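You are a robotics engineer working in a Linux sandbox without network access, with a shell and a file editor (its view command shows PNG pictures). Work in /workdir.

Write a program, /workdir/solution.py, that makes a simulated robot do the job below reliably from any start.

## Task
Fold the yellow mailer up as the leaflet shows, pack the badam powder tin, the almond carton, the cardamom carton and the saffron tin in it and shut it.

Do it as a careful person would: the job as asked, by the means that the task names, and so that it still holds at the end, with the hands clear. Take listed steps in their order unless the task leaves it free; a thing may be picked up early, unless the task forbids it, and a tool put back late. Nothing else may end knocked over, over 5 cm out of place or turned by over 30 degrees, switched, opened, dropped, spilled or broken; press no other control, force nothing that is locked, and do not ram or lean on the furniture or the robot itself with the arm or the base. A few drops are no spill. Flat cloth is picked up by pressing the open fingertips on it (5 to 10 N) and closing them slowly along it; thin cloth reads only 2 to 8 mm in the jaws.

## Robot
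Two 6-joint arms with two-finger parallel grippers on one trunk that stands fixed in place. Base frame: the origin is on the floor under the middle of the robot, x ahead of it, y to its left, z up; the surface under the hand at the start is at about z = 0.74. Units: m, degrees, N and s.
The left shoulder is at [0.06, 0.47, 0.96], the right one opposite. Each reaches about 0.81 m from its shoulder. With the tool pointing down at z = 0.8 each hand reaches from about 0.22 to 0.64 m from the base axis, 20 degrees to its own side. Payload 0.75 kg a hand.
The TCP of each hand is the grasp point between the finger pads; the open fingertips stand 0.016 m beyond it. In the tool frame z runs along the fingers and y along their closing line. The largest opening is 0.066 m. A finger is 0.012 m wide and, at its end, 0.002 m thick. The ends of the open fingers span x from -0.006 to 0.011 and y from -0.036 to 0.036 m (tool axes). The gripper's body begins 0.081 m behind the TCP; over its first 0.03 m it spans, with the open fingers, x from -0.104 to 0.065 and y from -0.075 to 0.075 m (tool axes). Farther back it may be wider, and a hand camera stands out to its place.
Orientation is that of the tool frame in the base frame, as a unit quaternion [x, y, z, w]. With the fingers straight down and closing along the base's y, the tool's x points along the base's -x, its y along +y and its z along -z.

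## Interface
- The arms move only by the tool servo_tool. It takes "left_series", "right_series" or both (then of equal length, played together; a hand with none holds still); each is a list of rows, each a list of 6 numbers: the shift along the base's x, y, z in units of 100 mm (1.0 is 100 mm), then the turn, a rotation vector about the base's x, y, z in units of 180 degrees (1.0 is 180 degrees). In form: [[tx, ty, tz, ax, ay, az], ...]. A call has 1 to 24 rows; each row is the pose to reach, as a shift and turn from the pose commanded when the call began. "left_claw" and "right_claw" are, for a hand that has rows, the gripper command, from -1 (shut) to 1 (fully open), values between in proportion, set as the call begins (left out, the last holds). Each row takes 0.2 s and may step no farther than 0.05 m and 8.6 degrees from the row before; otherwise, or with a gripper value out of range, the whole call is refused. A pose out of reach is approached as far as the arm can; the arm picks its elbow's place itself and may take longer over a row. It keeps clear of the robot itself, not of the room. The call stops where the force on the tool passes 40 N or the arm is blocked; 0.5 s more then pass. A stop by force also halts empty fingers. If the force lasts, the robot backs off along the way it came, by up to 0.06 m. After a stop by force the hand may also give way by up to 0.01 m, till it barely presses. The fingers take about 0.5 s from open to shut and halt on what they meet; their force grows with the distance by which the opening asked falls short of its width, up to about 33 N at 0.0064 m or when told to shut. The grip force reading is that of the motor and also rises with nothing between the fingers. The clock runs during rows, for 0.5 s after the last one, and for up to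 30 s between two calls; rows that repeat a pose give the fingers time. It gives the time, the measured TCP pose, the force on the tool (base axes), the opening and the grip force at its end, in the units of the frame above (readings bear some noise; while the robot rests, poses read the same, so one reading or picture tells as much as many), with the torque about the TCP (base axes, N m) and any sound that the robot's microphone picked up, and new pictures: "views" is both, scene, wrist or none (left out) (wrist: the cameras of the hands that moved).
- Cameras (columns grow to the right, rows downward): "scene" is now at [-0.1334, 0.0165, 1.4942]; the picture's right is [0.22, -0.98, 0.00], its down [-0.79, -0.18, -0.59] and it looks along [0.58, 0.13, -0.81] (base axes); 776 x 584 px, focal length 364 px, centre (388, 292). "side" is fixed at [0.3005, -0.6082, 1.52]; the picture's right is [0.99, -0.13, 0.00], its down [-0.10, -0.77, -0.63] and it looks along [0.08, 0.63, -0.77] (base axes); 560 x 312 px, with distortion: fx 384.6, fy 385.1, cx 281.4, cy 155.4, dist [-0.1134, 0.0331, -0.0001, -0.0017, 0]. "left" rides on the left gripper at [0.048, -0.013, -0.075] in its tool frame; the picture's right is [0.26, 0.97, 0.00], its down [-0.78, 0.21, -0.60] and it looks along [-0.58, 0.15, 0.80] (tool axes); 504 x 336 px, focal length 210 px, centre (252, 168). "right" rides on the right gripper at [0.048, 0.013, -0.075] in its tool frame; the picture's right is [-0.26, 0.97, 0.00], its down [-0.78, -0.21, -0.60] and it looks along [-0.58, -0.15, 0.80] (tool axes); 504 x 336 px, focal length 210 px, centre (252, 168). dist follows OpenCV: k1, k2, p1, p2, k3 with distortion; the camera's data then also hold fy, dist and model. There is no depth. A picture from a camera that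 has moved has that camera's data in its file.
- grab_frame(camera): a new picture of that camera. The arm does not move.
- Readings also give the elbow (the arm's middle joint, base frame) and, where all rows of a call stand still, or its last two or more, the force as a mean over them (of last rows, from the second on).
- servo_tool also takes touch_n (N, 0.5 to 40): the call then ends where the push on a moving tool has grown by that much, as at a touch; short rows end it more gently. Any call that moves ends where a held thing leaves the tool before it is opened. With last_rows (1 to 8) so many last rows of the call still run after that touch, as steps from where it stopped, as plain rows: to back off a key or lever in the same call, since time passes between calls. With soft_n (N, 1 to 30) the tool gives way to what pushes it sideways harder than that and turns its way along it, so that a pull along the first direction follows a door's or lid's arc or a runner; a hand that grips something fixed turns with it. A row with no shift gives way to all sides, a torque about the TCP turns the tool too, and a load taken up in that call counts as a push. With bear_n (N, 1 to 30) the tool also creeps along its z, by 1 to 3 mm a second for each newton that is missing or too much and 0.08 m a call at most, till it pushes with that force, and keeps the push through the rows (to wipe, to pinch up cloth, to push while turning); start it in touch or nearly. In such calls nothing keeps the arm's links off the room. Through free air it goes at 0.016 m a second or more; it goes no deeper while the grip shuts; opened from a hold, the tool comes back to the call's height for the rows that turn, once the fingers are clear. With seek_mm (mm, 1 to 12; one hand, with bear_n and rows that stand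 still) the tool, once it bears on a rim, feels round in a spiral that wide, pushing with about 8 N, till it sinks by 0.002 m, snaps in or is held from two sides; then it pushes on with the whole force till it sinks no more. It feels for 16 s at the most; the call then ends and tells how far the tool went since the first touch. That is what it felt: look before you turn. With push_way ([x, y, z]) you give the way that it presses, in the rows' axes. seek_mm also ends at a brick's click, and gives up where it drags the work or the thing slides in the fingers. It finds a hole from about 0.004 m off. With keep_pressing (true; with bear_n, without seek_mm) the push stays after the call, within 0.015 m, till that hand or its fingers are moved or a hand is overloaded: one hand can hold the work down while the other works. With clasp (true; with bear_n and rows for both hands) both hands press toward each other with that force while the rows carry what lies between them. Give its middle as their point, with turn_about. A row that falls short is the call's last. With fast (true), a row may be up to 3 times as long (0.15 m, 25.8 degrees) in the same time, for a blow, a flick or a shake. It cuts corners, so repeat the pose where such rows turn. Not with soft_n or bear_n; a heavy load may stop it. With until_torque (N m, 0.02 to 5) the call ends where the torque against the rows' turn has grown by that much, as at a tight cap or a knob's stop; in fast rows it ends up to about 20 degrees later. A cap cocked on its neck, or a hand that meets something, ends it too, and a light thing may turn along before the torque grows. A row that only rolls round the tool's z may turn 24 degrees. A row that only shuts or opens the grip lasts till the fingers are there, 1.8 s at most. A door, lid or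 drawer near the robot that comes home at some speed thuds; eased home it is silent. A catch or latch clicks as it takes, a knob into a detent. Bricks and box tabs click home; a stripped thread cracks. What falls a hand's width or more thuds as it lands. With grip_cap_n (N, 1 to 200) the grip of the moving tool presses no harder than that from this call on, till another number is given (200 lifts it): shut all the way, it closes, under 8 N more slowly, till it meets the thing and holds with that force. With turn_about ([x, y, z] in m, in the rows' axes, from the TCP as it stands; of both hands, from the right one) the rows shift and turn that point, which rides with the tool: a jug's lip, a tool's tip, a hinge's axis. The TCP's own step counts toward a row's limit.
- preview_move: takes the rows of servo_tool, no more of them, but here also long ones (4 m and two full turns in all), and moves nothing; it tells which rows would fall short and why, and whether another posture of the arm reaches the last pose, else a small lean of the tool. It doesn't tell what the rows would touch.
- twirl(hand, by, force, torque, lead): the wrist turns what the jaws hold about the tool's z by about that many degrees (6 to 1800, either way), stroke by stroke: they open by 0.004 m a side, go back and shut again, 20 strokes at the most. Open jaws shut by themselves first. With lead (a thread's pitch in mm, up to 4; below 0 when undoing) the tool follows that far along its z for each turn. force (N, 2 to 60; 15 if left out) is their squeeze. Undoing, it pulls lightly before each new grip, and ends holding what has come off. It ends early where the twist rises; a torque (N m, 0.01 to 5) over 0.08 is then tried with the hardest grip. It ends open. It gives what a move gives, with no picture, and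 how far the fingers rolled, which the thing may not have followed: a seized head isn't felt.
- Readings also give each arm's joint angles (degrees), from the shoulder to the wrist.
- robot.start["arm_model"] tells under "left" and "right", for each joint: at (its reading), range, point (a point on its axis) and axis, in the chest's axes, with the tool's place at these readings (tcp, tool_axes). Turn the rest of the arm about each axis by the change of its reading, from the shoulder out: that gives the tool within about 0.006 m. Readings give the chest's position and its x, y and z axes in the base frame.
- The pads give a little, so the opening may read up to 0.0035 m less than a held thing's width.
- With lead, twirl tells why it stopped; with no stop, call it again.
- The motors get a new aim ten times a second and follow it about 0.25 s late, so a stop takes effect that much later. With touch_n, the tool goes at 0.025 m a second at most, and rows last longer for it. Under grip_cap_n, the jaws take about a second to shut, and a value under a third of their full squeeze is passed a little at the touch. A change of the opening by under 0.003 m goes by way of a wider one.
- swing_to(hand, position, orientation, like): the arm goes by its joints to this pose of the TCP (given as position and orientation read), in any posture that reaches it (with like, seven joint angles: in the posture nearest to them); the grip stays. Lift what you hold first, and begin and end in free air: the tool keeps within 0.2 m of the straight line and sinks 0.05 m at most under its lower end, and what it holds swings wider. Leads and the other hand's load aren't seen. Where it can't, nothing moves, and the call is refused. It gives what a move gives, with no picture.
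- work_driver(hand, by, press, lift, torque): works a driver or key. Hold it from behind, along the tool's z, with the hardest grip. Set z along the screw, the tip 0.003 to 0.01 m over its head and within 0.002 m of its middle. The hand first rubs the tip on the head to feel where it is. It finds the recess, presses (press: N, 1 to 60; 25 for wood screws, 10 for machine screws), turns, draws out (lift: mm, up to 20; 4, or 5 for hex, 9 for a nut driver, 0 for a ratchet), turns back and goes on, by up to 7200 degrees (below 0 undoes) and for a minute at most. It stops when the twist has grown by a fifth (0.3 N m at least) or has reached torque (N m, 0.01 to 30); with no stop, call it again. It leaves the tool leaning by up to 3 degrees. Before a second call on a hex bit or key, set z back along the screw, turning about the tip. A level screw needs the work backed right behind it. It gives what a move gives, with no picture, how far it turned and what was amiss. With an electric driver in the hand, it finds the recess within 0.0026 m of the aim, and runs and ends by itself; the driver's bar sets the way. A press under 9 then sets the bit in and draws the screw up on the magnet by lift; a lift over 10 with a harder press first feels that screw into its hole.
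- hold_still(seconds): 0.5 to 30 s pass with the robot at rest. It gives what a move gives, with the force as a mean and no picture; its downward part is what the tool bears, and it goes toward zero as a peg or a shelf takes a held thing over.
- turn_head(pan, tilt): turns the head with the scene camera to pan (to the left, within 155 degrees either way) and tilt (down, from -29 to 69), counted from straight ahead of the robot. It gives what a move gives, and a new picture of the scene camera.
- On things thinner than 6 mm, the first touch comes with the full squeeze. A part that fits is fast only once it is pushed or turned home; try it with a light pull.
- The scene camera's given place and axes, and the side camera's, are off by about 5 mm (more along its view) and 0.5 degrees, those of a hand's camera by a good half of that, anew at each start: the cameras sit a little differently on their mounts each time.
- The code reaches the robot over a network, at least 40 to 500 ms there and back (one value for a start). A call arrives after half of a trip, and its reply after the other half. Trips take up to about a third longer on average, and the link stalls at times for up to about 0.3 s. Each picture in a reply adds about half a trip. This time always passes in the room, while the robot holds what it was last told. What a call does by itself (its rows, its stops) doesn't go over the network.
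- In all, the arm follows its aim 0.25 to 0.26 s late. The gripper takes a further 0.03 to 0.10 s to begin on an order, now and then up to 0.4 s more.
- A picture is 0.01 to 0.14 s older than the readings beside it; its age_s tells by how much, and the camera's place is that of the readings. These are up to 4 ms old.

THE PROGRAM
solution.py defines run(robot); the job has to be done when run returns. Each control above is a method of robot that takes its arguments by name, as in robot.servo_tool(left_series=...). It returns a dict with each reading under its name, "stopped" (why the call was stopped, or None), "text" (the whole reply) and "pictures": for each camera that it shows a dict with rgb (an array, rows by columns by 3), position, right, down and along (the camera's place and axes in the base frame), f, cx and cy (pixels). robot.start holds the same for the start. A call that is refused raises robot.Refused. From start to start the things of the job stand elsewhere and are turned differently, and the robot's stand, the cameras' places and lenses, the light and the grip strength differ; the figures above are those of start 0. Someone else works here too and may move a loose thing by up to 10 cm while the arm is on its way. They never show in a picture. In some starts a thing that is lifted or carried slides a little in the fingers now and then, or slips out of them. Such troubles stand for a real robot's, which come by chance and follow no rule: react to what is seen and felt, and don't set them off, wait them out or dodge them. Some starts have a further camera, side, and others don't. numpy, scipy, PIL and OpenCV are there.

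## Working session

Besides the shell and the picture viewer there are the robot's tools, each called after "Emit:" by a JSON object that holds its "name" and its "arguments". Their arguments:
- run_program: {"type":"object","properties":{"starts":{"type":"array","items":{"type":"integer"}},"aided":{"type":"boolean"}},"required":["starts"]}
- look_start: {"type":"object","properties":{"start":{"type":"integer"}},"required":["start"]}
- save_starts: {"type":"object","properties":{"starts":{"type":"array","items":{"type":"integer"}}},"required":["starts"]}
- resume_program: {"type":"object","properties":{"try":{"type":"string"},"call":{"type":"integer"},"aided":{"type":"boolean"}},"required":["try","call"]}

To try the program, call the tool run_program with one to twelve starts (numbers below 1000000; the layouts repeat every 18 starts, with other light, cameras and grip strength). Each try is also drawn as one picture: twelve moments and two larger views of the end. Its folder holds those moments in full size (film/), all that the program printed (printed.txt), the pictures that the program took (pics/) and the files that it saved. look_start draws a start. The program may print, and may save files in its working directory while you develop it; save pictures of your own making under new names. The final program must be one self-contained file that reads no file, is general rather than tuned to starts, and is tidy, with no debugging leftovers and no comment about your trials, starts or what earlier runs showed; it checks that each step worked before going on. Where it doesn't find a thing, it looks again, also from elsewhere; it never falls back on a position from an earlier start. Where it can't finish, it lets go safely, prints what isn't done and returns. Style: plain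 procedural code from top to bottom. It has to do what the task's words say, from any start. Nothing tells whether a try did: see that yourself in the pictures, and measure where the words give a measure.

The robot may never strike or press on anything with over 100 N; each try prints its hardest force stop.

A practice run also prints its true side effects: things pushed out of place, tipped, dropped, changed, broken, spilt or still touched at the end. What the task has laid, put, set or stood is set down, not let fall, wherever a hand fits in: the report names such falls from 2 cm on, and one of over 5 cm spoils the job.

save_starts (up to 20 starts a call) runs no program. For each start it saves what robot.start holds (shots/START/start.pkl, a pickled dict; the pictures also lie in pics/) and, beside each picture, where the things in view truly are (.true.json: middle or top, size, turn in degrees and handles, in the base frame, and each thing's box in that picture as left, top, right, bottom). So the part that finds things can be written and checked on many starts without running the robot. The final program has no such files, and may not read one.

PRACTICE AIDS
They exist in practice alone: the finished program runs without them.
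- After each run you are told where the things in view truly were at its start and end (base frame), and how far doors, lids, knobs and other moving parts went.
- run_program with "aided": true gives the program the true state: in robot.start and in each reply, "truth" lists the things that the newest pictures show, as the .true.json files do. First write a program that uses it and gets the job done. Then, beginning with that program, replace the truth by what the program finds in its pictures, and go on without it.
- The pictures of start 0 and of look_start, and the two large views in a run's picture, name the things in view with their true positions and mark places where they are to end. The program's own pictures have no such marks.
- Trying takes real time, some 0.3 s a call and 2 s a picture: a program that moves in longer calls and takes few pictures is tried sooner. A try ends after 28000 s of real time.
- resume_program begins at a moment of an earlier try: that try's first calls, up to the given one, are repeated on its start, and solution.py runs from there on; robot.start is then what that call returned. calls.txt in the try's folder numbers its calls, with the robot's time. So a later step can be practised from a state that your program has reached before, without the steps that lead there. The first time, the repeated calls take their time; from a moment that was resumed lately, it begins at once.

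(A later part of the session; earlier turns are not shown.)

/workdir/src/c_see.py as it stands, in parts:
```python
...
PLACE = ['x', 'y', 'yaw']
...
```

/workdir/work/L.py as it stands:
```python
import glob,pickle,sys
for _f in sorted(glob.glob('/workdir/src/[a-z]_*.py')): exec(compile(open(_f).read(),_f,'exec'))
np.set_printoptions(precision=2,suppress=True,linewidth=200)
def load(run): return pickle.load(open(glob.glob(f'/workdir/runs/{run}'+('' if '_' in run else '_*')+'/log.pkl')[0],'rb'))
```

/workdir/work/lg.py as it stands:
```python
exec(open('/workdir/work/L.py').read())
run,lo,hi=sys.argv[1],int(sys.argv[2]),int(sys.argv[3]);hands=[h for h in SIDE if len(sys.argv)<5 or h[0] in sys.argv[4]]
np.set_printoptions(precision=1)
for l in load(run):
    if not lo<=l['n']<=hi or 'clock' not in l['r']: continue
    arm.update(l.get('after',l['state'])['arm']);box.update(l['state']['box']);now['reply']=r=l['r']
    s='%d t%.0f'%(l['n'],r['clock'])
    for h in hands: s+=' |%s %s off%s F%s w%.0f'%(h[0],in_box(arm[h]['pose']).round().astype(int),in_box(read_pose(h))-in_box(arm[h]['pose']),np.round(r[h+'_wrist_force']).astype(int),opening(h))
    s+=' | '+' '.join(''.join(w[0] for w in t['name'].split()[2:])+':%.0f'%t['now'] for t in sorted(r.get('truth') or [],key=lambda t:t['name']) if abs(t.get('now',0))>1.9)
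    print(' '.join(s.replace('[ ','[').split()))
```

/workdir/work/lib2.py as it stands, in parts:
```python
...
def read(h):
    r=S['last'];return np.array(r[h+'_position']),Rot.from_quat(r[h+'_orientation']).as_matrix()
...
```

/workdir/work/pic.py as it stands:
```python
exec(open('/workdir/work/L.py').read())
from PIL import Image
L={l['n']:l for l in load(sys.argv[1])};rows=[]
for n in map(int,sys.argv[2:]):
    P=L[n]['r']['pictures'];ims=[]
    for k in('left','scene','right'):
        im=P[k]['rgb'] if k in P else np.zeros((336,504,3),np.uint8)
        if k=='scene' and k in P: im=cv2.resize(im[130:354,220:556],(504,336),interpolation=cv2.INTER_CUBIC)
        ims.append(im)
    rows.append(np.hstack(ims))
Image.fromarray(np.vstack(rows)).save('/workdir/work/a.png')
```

```bash
cd /workdir; python3 - <<'E'
exec(open('work/L.py').read())
for l in load('071_start3'):
    if 294<=l['n']<=302:
        a=l['after']['arm']['left'];print(l['n'],l['r']['clock'],a['pose'].round(),a['q'].round(),np.round(l['r']['left_joint angles']),[k+str(v) for k,v in l['r'].items() if 'allow' in k or 'reach' in k])
E
awk '/MARK.*pack/{c=1} c' runs/071_start10/out.txt | grep -v ' c[01]\.' | cut -c1-150
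```

```text
294 899.9 [526. 262. 747.  -5.  14. -70.   0.] [ 29.  58.  55. -12.  81. -37.] [ 29.  58.   0.  55. -12.  81. -37.] ["left joints allow a turn about the tool's z of[130.0, -210.0]"]
295 902.1 [526. 262. 747.  -5.  14. -70.   0.] [ 29.  58.  55. -12.  81. -37.] [ 29.  58.   0.  55. -12.  81. -37.] ["left joints allow a turn about the tool's z of[130.0, -210.0]"]
296 903.3 [526. 262. 785.  -5.  14. -70.   0.] [ 29.  54.  55. -12.  85. -37.] [ 29.  54.   0.  55. -12.  85. -38.] ["left joints allow a turn about the tool's z of[130.0, -210.0]"]
297 908.7 [ 392.  293.  785.   14.    0. -176.    0.] [  34.   18.  123.  -19.   31. -126.] [  34.   19.    0.  123.  -19.   31. -127.] ["left joints allow a turn about the tool's z of[50.0, -300.0]"]
298 910.5 [ 444.  177.  829.   15.   -0. -181.    0.] [  43.   28.   94.  -15.   50. -129.] [  43.   28.    0.   94.  -15.   49. -129.] ["left joints allow a turn about the tool's z of[40.0, -300.0]"]
299 912.4 [ 440.   46.  829.   15.   -0. -181.    0.] [  53.   46.   61.  -15.   66. -122.] [  53.   46.    0.   61.  -15.   66. -123.] ["left joints allow a turn about the tool's z of[50.0, -290.0]"]
300 913.8 [ 440.   46.  775.   15.   -0. -181.    0.] [  53.   51.   63.  -16.   60. -121.] [  52.   47.    0.   62.  -16.   60. -122.] ["left joints allow a turn about the tool's z of[50.0, -290.0]"]
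301 915.1 [ 454.   38.  810.   17.   -3. -181.    0.] [  52.   48.   62.  -16.   59. -121.] [  52.   48.    0.   62.  -16.   59. -121.] ["left joints allow a turn about the tool's z of[50.0, -290.0]"]
302 915.9 [ 454.   38.  810.   17.   -3. -181.    0.] [  52.   48.   62.  -16.   59. -121.] [  52.   48.    0.   62.  -16.   60. -121.] ["left joints allow a turn about the tool's z of[50.0, -290.0]"]
MARK 344 pack almond carton
349 picked bw:86 | l off 1 -1 -1 F3 w45.1 
356 set  | l off 0 0 -1 F7 w45.1 
MARK 367 pack cardamom carton
372 picked  | r off 3 2 1 F4 w38.4 
379 set  | r off 0 1 0 F5 w38.4 
MARK 387 pack badam powder tin
392 picked  | l off 0 0 -1 F6 w53.6 
397 set  | l off 0 -1 1 F3 w53.6 
MARK 402 pack saffron tin
407 picked  | r off -2 1 -2 F6 w36.5 
412 set  | r off -1 0 0 F4 w36.5 
alm [-2. 57. 13.] y-6 t0 car [ -3. -75.  12.] y3 t0 bad [ 20. -11.  16.] y-86 t0 saf [-34. -12.  11.] y-37 t0
418 LOOK q0.92 e[-0.1  0.1  0.4] lfe 82/90,lwt 70/75,liw 66/104,rwt 70/94,riw 67/86;  
MARK 418 tuck flap
424 flap y:-12 | l off 0 0 0 F17 w1.7 
426 folded l:2 tf:120 | l off -1 0 0 F14 w1.8 | r off 1 2 -2 F21 w0.0 
431 rest tf:65 
433 LOOK q0.90 e[-0.   0.1  0.2] lfe 85/90,lwt 70/75,liw 65/104,rwt 70/95,riw 66/85;  
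MARK 433 lid
436 wings llw:0 | l off 1 0 0 F5 w1.9 | r off 1 0 1 F14 w1.8 
439 swung llw:91 lwt:75 l:1 rlw:91 x:435 | l off 1 0 1 F5 w1.9 | r off 1 0 1 F11 w1.8 
443 on lid llw:87 l:38 tf:69 | l off 3 -1 5 F21 w57.8 
445 off l:42 rlw:87 | l off 1 -1 -2 F5 w57.7 
448 held  | r off 1 1 -1 F27 w0.0 
449 (48, 85, 38) l:49 tf:81 | l off -1 1 -4 F21 w57.9 
450 (53, 108, 40) l:57 tf:98 | l off -5 0 -5 F11 w58.1 
451 (62, 113, 40) l:66 tf:101 | l off -5 0 -6 F10 w57.8 
452 (73, 110, 38) llw:89 l:75 | l off -3 0 -5 F20 w58.1 
453 (81, 94, 19) l:82 rlw:89 tf:95 | l off 0 1 -5 F16 w57.7 
454 (87, 60, 9) l:88 tf:91 | l off 2 2 -5 F16 w57.9 
455 up  
457 down l:91 tf:89 | l off 0 0 -2 F22 w0.0 
461 LOOK q0.79 e[-0.1 -0.5  0.3] lfe 82/90,lbe 110/90,lwt 70/75,liw 65/105,rfe 85/90,rwt 70/94,riw 66/86; liw:105 
MARK 461 lid
464 wings  | l off 1 -1 0 F5 w0.0 | r off 0 1 0 F13 w0.2 
467 swung  | l off 0 0 0 F6 w0.0 | r off 1 0 0 F8 w0.2 
471 on lid  | l off -1 1 -5 F7 w57.9 
473 off  | l off -2 1 -7 F6 w57.9 
476 held bw:91 | r off 2 1 0 F27 w0.1 
477 (48, 85, 38)  | l off -2 3 -11 F24 w57.9 
478 (53, 108, 40)  | l off -3 4 -13 F4 w57.9 
479 (62, 113, 40)  | l off -2 3 -12 F7 w57.9 
480 (73, 110, 38)  | l off -2 4 -7 F18 w57.9 
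481 (81, 94, 19)  | l off -1 4 -9 F19 w57.5 
482 (87, 60, 9)  | l off 0 4 -9 F20 w57.5 
483 up  
485 down  | l off 0 1 -2 F26 w0.0 
489 LOOK q0.86 e[-0.2 -0.4  0.2] lbe 111/90,llw 80/88,lwt 70/75,liw 64/105,rlw 81/88,rwt 70/94,riw 65/86;  
MARK 489 lid
492 wings  | l off 0 0 1 F11 w0.2 | r off 1 1 0 F15 w0.0 
495 swung  | l off 0 0 0 F6 w0.2 | r off 0 0 0 F10 w0.0 
499 on lid  | l off -2 1 -8 F9 w58.0 
501 off  | l off -3 1 -10 F12 w58.0 
504 held  | r off 1 1 -1 F29 w0.0 
505 (48, 85, 38)  | l off -2 3 -11 F24 w58.0 
506 (53, 108, 40)  | l off -3 4 -13 F4 w58.0 
507 (62, 113, 40)  | l off -2 2 -11 F7 w58.0 
508 (73, 110, 38)  | l off -1 4 -7 F19 w57.9 
509 (81, 94, 19)  | l off -1 4 -9 F19 w57.7 
510 (87, 60, 9)  | l off 1 4 -9 F20 w58.0 
511 up  
513 down  | l off 0 0 -2 F24 w0.0 
517 LOOK q0.87 e[-0.5 -0.5  0.1] lfe 82/90,lbe 111/90,lwt 70/75,liw 63/106,rlw 84/88,rwt 70/94,riw 63/86;  
ERR lid
```

```bash
cd /workdir; cat work/film.py; ls runs/071_start3/film; python3 work/lg.py 071_start3 297 302 l; python3 - <<'E'
exec(open('work/L.py').read())
for l in load('071_start3'):
    if l['n'] in(289,291,295,298,299,300,301):
        print(l['n'],[l['after']['box'][k].round(1) for k in PLACE],[(t['name'][-6:],t['centre'],t.get('yaw'),t.get('tilt')) for t in l['r']['truth'] if t['name'] in('yellow mailer','almond carton')])
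E
```

```text
import sys,glob
from PIL import Image
f=sorted(glob.glob(f'/workdir/runs/{sys.argv[1]}*/film/*.png'));idx=[int(a) for a in sys.argv[2:]]
ims=[Image.open(f[i]) for i in idx];W,H=ims[0].size
ims=[i.crop((int(W*.33),int(H*.38),int(W*.75),int(H*.72))).resize((520,316),Image.LANCZOS).point(lambda v:min(255,int(255*(v/255)**.7))) for i in ims]
c=min(2,len(ims));o=Image.new('RGB',(520*c,316*((len(ims)+c-1)//c)))
for k,i in enumerate(ims): o.paste(i,(520*(k%c),316*(k//c)))
o.save('/workdir/work/a.png');print([f[i].split('/')[-1] for i in idx])
00_0s.png
01_27s.png
02_85s.png
03_146s.png
04_231s.png
05_419s.png
06_498s.png
07_640s.png
08_725s.png
09_829s.png
10_953s.png
11_963s.png
297 t909 |l [-50 290 45] off[-0. 0.9 -1.4] F[9 -8 -7] w45 | bw:86 lbe:90 lfe:90 liw:88 low:90 lwt:91 rfe:90
298 t910 |l [ 4 175 89] off[-2. -0.9 -1.1] F[-10 10 0] w45 | bw:86 lbe:90 lfe:90 liw:88 low:90 lwt:91
299 t912 |l [4 44 89] off[1.4 1.1 0.4] F[-10 16 -1] w45 | bw:86 lbe:90 lfe:90 liw:88 low:90 lwt:91 l:3
300 t914 |l [4 44 35] off[12.9 -6.6 46.5] F[4 2 37] w45 | bw:86 lbe:90 lfe:90 liw:88 low:90 lwt:91 l:4
301 t915 |l [18 37 70] off[0. 0. 0.] F[2 -2 -2] w45 | bw:86 lbe:90 lfe:90 liw:88 low:90 lwt:91 l:41
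302 t916 |l [18 37 70] off[-0.2 -0.1 1.9] F[-2 4 2] w59 | bw:86 lbe:90 lfe:90 liw:88 low:90 lwt:91 l:38
289 [np.float64(435.2), np.float64(1.7), np.float64(-1.4)] [('mailer', [0.437, -0.006, 0.742], -91.0, 0), ('carton', [0.524, 0.256, 0.75], 112.0, 0)]
291 [np.float64(435.2), np.float64(1.7), np.float64(-1.4)] [('mailer', [0.437, -0.006, 0.742], -91.0, 0), ('carton', [0.524, 0.256, 0.75], 112.0, 0)]
295 [np.float64(435.2), np.float64(1.7), np.float64(-1.4)] [('mailer', [0.437, -0.006, 0.742], -91.0, 0), ('carton', [0.525, 0.256, 0.75], 112.0, 0)]
298 [np.float64(435.2), np.float64(1.7), np.float64(-1.4)] [('mailer', [0.371, -0.012, 0.741], -54.0, 0), ('carton', [0.44, 0.169, 0.834], 0.0, 1)]
299 [np.float64(435.2), np.float64(1.7), np.float64(-1.4)] [('mailer', [0.336, -0.09, 0.741], -60.0, 0), ('carton', [0.443, 0.04, 0.836], 0.0, 1)]
300 [np.float64(435.2), np.float64(1.7), np.float64(-1.4)] [('mailer', [0.333, -0.096, 0.746], -63.0, 4), ('carton', [0.453, 0.032, 0.828], 0.0, 4)]
301 [np.float64(435.2), np.float64(1.7), np.float64(-1.4)] [('mailer', [0.341, -0.094, 0.774], -63.0, 29), ('carton', [0.455, 0.032, 0.818], 0.0, 4)]
```

```bash
cd /workdir; python3 work/pic.py 071_start10 418 461; python3 - <<'E'
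exec(open('work/L.py').read())
for l in load('071_start10'):
    if l['n'] in(418,433,461,489,517): print({k:round(l['after']['box'][k]) for k in('back wall','lid','tuck flap','front wall','left lid wing')})
E
```

```text
{'back wall': 87, 'lid': 0, 'tuck flap': 0, 'front wall': 87, 'left lid wing': 0}
{'back wall': 87, 'lid': 0, 'tuck flap': 66, 'front wall': 87, 'left lid wing': 0}
{'back wall': 91, 'lid': 81, 'tuck flap': 119, 'front wall': 86, 'left lid wing': 90}
{'back wall': 91, 'lid': 85, 'tuck flap': 119, 'front wall': 86, 'left lid wing': 80}
{'back wall': 91, 'lid': 85, 'tuck flap': 115, 'front wall': 86, 'left lid wing': 84}
```

View /workdir/work/a.png

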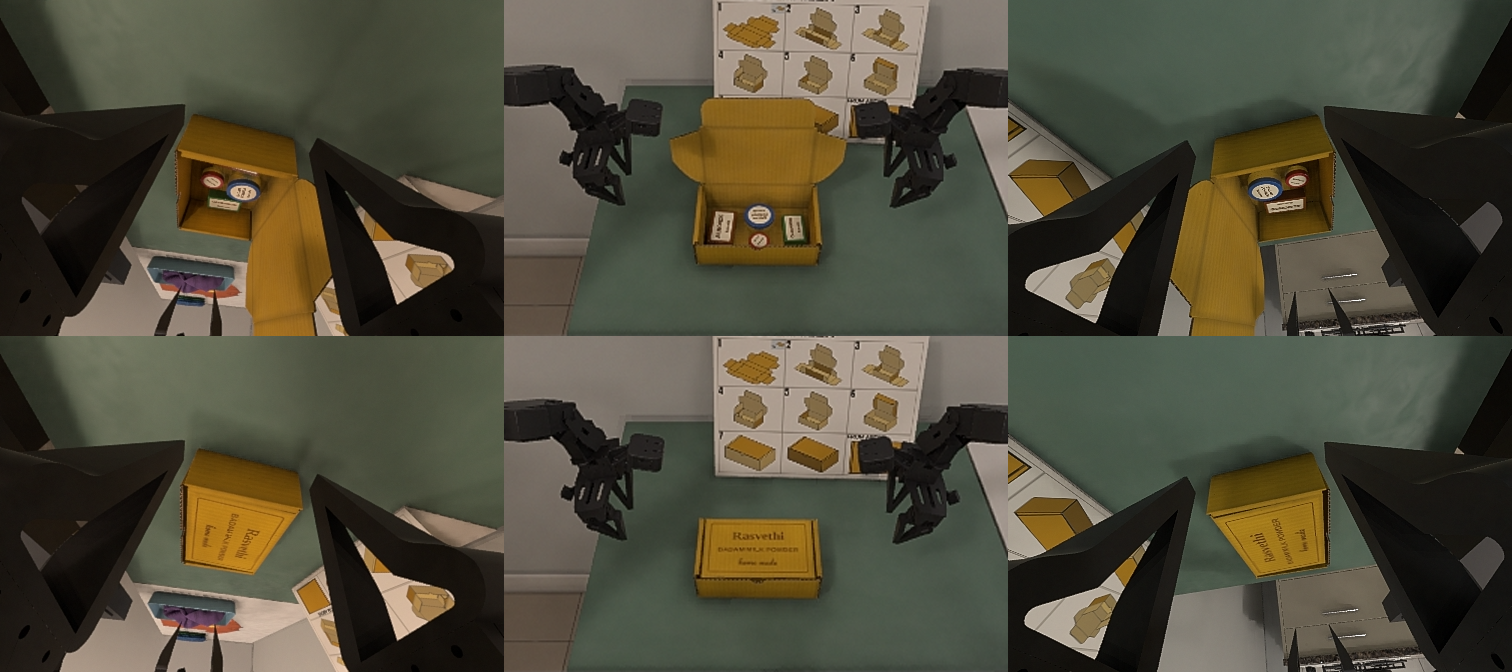

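```bash
cd /workdir && wc -l src/*.py && cat work/full.sh work/mk.sh
```

```text
  258 src/a_arm.py
   78 src/b_card.py
  236 src/c_see.py
  186 src/d_goods.py
   73 src/dev.py
  265 src/e_fold.py
   76 src/g_lid.py
   94 src/h_job.py
 1266 total
#!/bin/bash
/workdir/work/mk.sh <<'E'
def main(robot):
    note(robot.start);begin(robot);prepare();fold_walls();fold_sides();pack_goods();shut();print('DONE')
E
#!/bin/bash
# usage: work/mk.sh < main.py  : builds a development solution.py from src/
cd /workdir; cat src/[a-z]_*.py src/dev.py - > solution.py; python3 -c "import ast;ast.parse(open('solution.py').read())"
```

```bash
cd /workdir && cat src/a_arm.py src/b_card.py
```

```text
import re
from contextlib import suppress

import cv2
import numpy as np
from scipy.optimize import least_squares
from scipy.spatial.transform import Rotation

SIDE = {'left': 1, 'right': -1}
OTHER = {'left': 'right', 'right': 'left'}
TABLE = 740.0
UPPER_ARM, FOREARM, HAND = np.array([59.6, 0, 300]), 300.0, 199.8
JOINT_STIFFNESS = np.array([130, 125, 200, 60, 60, 20])
SAG = np.array([[0, 0.0032, 0, 0, 0, 0], [0, 0.00267, 0.00137, 0, 0, 0], [0, 0.184, 0.094, 0.49, 0.27, 0]])
TIP = np.array([2.5, 0, 16])
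UP, PUSH = np.eye(7)[[2, 6]]
DOWN = np.diag([-1.0, 1, -1])
arm = {'left': {}, 'right': {}}
now = {}


class Failed(Exception):
    pass


def turn(vector):
    return cv2.Rodrigues(np.radians(np.asarray(vector, float)))[0]


def rx(a):
    return turn([a, 0, 0])


def ry(a):
    return turn([0, a, 0])


def rz(a):
    return turn([0, 0, a])


def turn_vector(R):
    return np.degrees(Rotation.from_matrix(R).as_rotvec())


def wrapped(angle, period=360):
    return (angle + period / 2) % period - period / 2


def forward(hand, q):
    """TCP place and axes at the six joint angles, with each joint's point and axis."""
    s = SIDE[hand]
    shoulder = np.array([60, 470 * s, 960])
    R0 = rz(-s * q[0])
    R1 = R0 @ ry(q[1])
    R2 = R1 @ ry(q[2] - 90)
    R3 = R2 @ rx(-s * q[3])
    R = R3 @ ry(q[4]) @ rx(-s * q[5]) @ ry(90)
    elbow = shoulder + R1 @ UPPER_ARM
    wrist = elbow + FOREARM * R2[:, 0]
    points = np.array([shoulder, shoulder, elbow, wrist, wrist, wrist])
    axes = np.array([[0, 0, -s], R0[:, 1], R0[:, 1], -s * R2[:, 0], R3[:, 1], -s * R[:, 2]])
    return wrist + HAND * R[:, 2], R, points, axes


def inverse(hand, p, R):
    """Joint angles for a TCP pose, or None beyond the arm's reach."""
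    s = SIDE[hand]
    w = p - HAND * R[:, 2] - [60, 470 * s, 960]
    d, upper = np.linalg.norm(w), np.linalg.norm(UPPER_ARM)
    if d > upper + FOREARM - 1:
        return None
    heading = np.degrees(np.arctan2(w[1], w[0]))
    rise = np.degrees(np.arcsin(w[2] / d))
    a = np.degrees(np.arccos((upper ** 2 + d * d - FOREARM ** 2) / (2 * upper * d)))
    b = np.degrees(np.arccos((FOREARM ** 2 + d * d - upper ** 2) / (2 * FOREARM * d)))
    lift = 90 - rise - a - np.degrees(np.arctan2(UPPER_ARM[0], UPPER_ARM[2]))
    rest = (rz(heading) @ ry(b - rise)).T @ R @ ry(-90)
    roll, pitch, spin = Rotation.from_matrix(rest).as_euler('XYX', degrees=True)
    return np.array([-s * heading, lift, 90 + b - rise - lift, -s * roll, pitch, -s * spin])


def sag_and_friction(hand, q, push=0):
    """Degrees by which each joint gives under the arm's weight and a downward push, and by which it sticks."""
    p, R, points, axes = forward(hand, q)
    levers = np.array([points[2] - points[1], points[3] - points[2], R[:, 2]])
    sag = (np.cross(levers, [0, 0, -1]) @ axes.T * SAG).sum(0)
    give = np.degrees(np.cross(axes, p + R @ TIP - points)[:, 2] / 1000 * push / JOINT_STIFFNESS)
    return sag + give, [0.15, 0.36, 0.37, 0.07, 0.19, 0.17] + np.array([0, 0.55, 0.1, 0.45, 0, 0]) * abs(sag)


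def true_tool(hand, q, errors=None):
    """Where the TCP really is at these joint readings."""
    errors = arm[hand]['errors'] if errors is None else errors
    p, R = forward(hand, q + errors[:6])[:2]
    return p + errors[6:9], R


def axes_of(pose):
    """A pose is the fingertips' x, y, z, the lean of the fingers along x and y, the yaw and the downward push."""
    return turn([pose[4], -pose[3], 0]) @ rz(pose[5]) @ DOWN


def joints_for(hand, pose):
    R, errors = axes_of(pose), arm[hand]['errors']
    q = inverse(hand, pose[:3] - R @ TIP - errors[6:9], R)
    if q is None:
        return None
    q = q - errors[:6]
    return q if max(abs(q[3]), abs(q[5])) < 173 and 3 < q[4] < 125 and q[1] < 70 else None


def read_joints(hand):
    reply = now['reply']
    R = Rotation.from_quat(reply[hand + '_orientation']).as_matrix()
    q = np.delete(reply[hand + '_joint angles'], 2)
    fine = inverse(hand, 1000 * np.array(reply[hand + '_position']), R)
    return fine if fine is not None and abs(fine - q).max() < 0.5 else q


def pose_of(tip, R, near_yaw):
    z = R[:, 2]
    lean = z[:2] / max(np.hypot(*z[:2]), 1e-9) * np.degrees(np.arccos(min(-z[2], 1)))
    level = turn([lean[1], -lean[0], 0]).T @ R @ DOWN
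    return np.r_[tip, lean, near_yaw + wrapped(np.degrees(np.arctan2(level[1, 0], level[0, 0])) - near_yaw), 0]


def read_pose(hand):
    p, R = true_tool(hand, read_joints(hand))
    return pose_of(p + R @ TIP, R, arm[hand]['pose'][5])


def opening(hand):
    return 1000 * now['reply'][hand + '_gripper_width']


def holding_command(hand):
    """About what the robot commands to keep an arm where it stopped."""
    q = read_joints(hand)
    arm[hand]['synced'] = False
    return forward(hand, q - sag_and_friction(hand, q)[0])[:2]


def take_over(hand):
    """Carry on from where the arm is."""
    arm[hand].update(pose=read_pose(hand), q=read_joints(hand), sent=holding_command(hand))


def sync(hand):
    """In free air, command an arm to where it is, so that the pose that rows count from is known again."""
    if not arm[hand]['synced']:
        reply, q = now['reply'], read_joints(hand)
        ask('swing_to', hand=hand, position=reply[hand + '_position'], orientation=reply[hand + '_orientation'], like=reply[hand + '_joint angles'])
        arm[hand].update(sent=forward(hand, q)[:2], synced=True)


def rows_through(paths, step, swing):
    """Commands that take the hands through their waypoints together, with sag and friction made up for."""
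    rows = {hand: [] for hand in paths}
    for i in range(1, max(map(len, paths.values()))):
        legs = {hand: path[[min(i - 1, len(path) - 1), min(i, len(path) - 1)]] for hand, path in paths.items()}
        n = max(max(np.linalg.norm((b - a)[:3]) / step, np.linalg.norm((b - a)[3:]) / swing) for a, b in legs.values())
        for hand, (a, b) in legs.items():
            for pose in np.linspace(a, b, int(n) + 2)[1:]:
                q = joints_for(hand, pose)
                if q is None:
                    raise Failed(f'the {hand} hand cannot reach {pose.round()}')
                last = rows[hand][-1] if rows[hand] else arm[hand]
                play = np.clip(last['play'] + (q - last['q']) / 0.15, -1, 1)
                sag, friction = sag_and_friction(hand, q, pose[6])
                rows[hand].append(dict(pose=pose, q=q, play=play, sent=forward(hand, q - sag + friction * play)[:2]))
                (p0, R0), (p1, R1) = last['sent'], rows[hand][-1]['sent']
                if np.linalg.norm(p1 - p0) > 49 or np.linalg.norm(turn_vector(R1 @ R0.T)) > 8.4:
                    return rows_through(paths, 0.8 * step, 0.8 * swing)
    return rows


def series(hand, rows):
    p0, R0 = arm[hand]['sent']
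    return [np.r_[(row['sent'][0] - p0) / 100, turn_vector(row['sent'][1] @ R0.T) / 180].tolist() for row in rows]


def move(paths, step=30, swing=6, dwell=0, grip=None, squeeze=200, views=None):
    """Take the hands through their waypoints; grip maps a hand to its opening in mm."""
    rows = rows_through({hand: np.vstack([arm[hand]['pose'], path]) for hand, path in paths.items()}, step, swing)
    rows = {hand: mine + mine[-1:] * dwell for hand, mine in rows.items()}
    done, count = 0, len(next(iter(rows.values())))
    while done < count:
        end = min(done + 24, count)
        call = dict(views=views) if views and end == count else {}
        for hand in rows:
            call[hand + '_series'] = series(hand, rows[hand][done:end])
            if grip and hand in grip:
                call.update({hand + '_claw': float(np.clip(grip[hand] / 33 - 1, -1, 1)), 'grip_cap_n': squeeze})
        reply = ask('servo_tool', **call)
        for hand in rows:
            arm[hand].update(rows[hand][end - 1])
        released = re.search(r'row (\d+).*left the tool', reply['stopped'] or '')
        if released:
            end = done + max(int(released[1]) - 2, 0)
            for hand in SIDE:
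                rows.setdefault(hand, [{key: arm[hand][key] for key in ('pose', 'q', 'play', 'sent')}] * count)
                arm[hand]['sent'] = holding_command(hand)
        elif reply['stopped'] or any('out of reach' in key for key in reply):
            for hand in SIDE if reply['stopped'] else rows:
                take_over(hand)
            raise Failed(reply['stopped'] or 'a pose was out of reach')
        done = end


def ask(control, **arguments):
    try:
        reply = getattr(now['robot'], control)(**arguments)
    except now['robot'].Refused as refusal:
        raise Failed(str(refusal))
    if 'clock' in reply:
        now['reply'] = reply
    now['pictures'].update(reply.get('pictures') or {})
    now['clicks'] += str(reply.get('heard')).count('click')
    return reply


def begin(robot):
    now.update({'robot': robot, 'reply': robot.start, 'clicks': 0, 'pictures': {}, 'gains': {}, 'head error': np.zeros(6)})
    for hand in SIDE:
        arm[hand].update(errors=np.zeros(15), play=np.zeros(6), pose=np.zeros(7))
        take_over(hand)
        sync(hand)


def turned(hand, pose):
    """The hand's present pose with the yaw of the given one."""
    return np.r_[arm[hand]['pose'][:5], pose[5], 0]


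def press(poses, force=10):
    """Hold the card down with shut fingers."""
    move({hand: [turned(hand, pose), drawn_back(pose, 45) + 35 * UP, pose + 10 * UP] for hand, pose in poses.items()}, grip=dict.fromkeys(poses, 0))
    move({hand: [pose, pose + force * PUSH] for hand, pose in poses.items()}, step=4, swing=2.5)


def rise(hands, height, **options):
    poses = {hand: arm[hand]['pose'] * (1 - PUSH) for hand in hands}
    move({hand: [pose, pose + UP * max(TABLE + height - pose[2], 0)] for hand, pose in poses.items()}, **options)
    for hand in hands:
        sync(hand)


def drawn_back(pose, distance):
    return pose - np.r_[distance * axes_of(pose)[:, 2], 0, 0, 0, 0]


def let_go(hand, distance=70, width=50):
    pose = arm[hand]['pose']
    move({hand: pose}, grip={hand: width})
    move({hand: drawn_back(pose, distance)})


def panel_table():
    """Each panel's parent, a point of its crease, the way it extends from there, and its outline on the flat blank."""
    def both_halves(half):
        return half + [(u, -v) for u, v in half[::-1]]

    ear = [(70, 104.8), (70, 166.2), (111, 166.2), (124, 142.5), (126.7, 104.8)]
    tabbed = [(-62.8, 178.1), (-60, 238.3), (-47, 238.3), (-46, 241), (-24, 241), (-23, 238.3)]
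    panels = {
        'base': (None, (0, 0), (1, 0), both_halves([(-66.5, 108.2), (66.5, 108.2)])),
        'front wall': ('base', (-66.5, 0), (-1, 0), both_halves([(-119, 3), (-123, 8), (-129, 11), (-129, 104.8), (-66.5, 104.8)])),
        'back wall': ('base', (66.5, 0), (1, 0), both_halves([(66.5, 104.8), (129.1, 104.8)])),
        'lid': ('back wall', (129.1, 0), (1, 0), both_halves([(129.1, 96.8), (259.1, 96.8)])),
        'tuck flap': ('lid', (259.1, 0), (1, 0), both_halves([(259.1, 92), (295, 92), (305, 89.2), (312.2, 82), (315, 72)]))}
    for side, s in SIDE.items():
        for name, parent, outline in (
                ('front ear', 'front wall', [(-u, v) for u, v in ear[::-1]]),
                ('back ear', 'back wall', ear),
                ('lid wing', 'lid', [(132, 96.8), (133.3, 105), (141, 117.7), (160, 134.3), (186, 150), (233.5, 150), (252, 96.8)]),
                ('outer wall', 'base', [(-66.5, 108.2), (-66.5, 171.3), (66.5, 171.3), (66.5, 108.2)]),
                ('wall top', side + ' outer wall', [(-62.8, 171.3), (-62.8, 178.1), (62.8, 178.1), (62.8, 171.3)]),
                ('inner wall', side + ' wall top', tabbed + [(-u, v) for u, v in tabbed[::-1]])):
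            panels[f'{side} {name}'] = (parent, (0, s * outline[0][1]), (0, s), [(u, s * v) for u, v in outline[::s]])
    return panels


def rim_of(outline):
    """Points along an outline's longer edges, each on the lower face, on the upper face and a step further along."""
    corners, rim = np.c_[outline, np.zeros(len(outline))], []
    for a, b in zip(corners, np.roll(corners, -1, 0)):
        length = np.linalg.norm(b - a)
        n = int(length / 5) if length > 7.2 else 0
        rim += [a + (i + 0.5) / n * (b - a) + [[0, 0, 0], [0, 0, CARD], (b - a) / length] for i in range(n)]
    return np.array(rim)


CARD = 2.8
PANELS = panel_table()
RIMS = {name: rim_of(panel[3]) for name, panel in PANELS.items()}
CUT_EDGES = {name: rim[(rim[:, 0, :2] - PANELS[name][1]) @ PANELS[name][2] > 1] for name, rim in RIMS.items() if name.endswith(('ear', 'wing', 'flap', 'front wall', 'inner wall'))}
FACES = {name: np.array([[(u, v, w) for u, v in panel[3]] for w in (0, CARD)]) for name, panel in PANELS.items()}
box = dict.fromkeys(['x', 'y', 'yaw', *PANELS], 0.0)


def at(u, v, w, lean_u=0, lean_v=0, yaw=0):
    """A pose given in the mailer's frame: u runs from the base's middle toward the lid, v to the left, w up."""
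    R = rz(box['yaw'])
    return np.r_[R @ [u, v, w] + [box['x'], box['y'], TABLE], R[:2, :2] @ [lean_u, lean_v], yaw + box['yaw'], 0]


def on(hand, u, v, w, lean_u=0, lean_v=0, yaw=0):
    """A pose in the mailer's frame as written for the left side, mirrored for the right."""
    s = SIDE[hand]
    return at(u, s * v, w, lean_u, s * lean_v, s * yaw)


def in_box(point):
    return (point[..., :3] - [box['x'], box['y'], TABLE]) @ rz(box['yaw'])


def panel_frames(state):
    """The turn and shift that take each panel from the flat blank to its place, given the mailer's place and folds."""
    frames = {'base': (rz(state.get('yaw', 0)), np.array([state['x'], state['y'], TABLE]) if 'x' in state else np.zeros(3))}
    for name, (parent, crease, outward, outline) in list(PANELS.items())[1:]:
        R, t = frames[parent]
        bent = R @ turn(state.get(name, 0) * np.array([outward[1], -outward[0], 0]))
        frames[name] = bent, t + (R - bent) @ [*crease, CARD / 2]
    return frames


def placed(points, state):
    frames = panel_frames(state)
    return {name: mine @ frames[name][0].T + frames[name][1] for name, mine in points.items()}


def spot(name, point, angles):
    return placed({name: np.asarray(point)}, angles)[name]
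```

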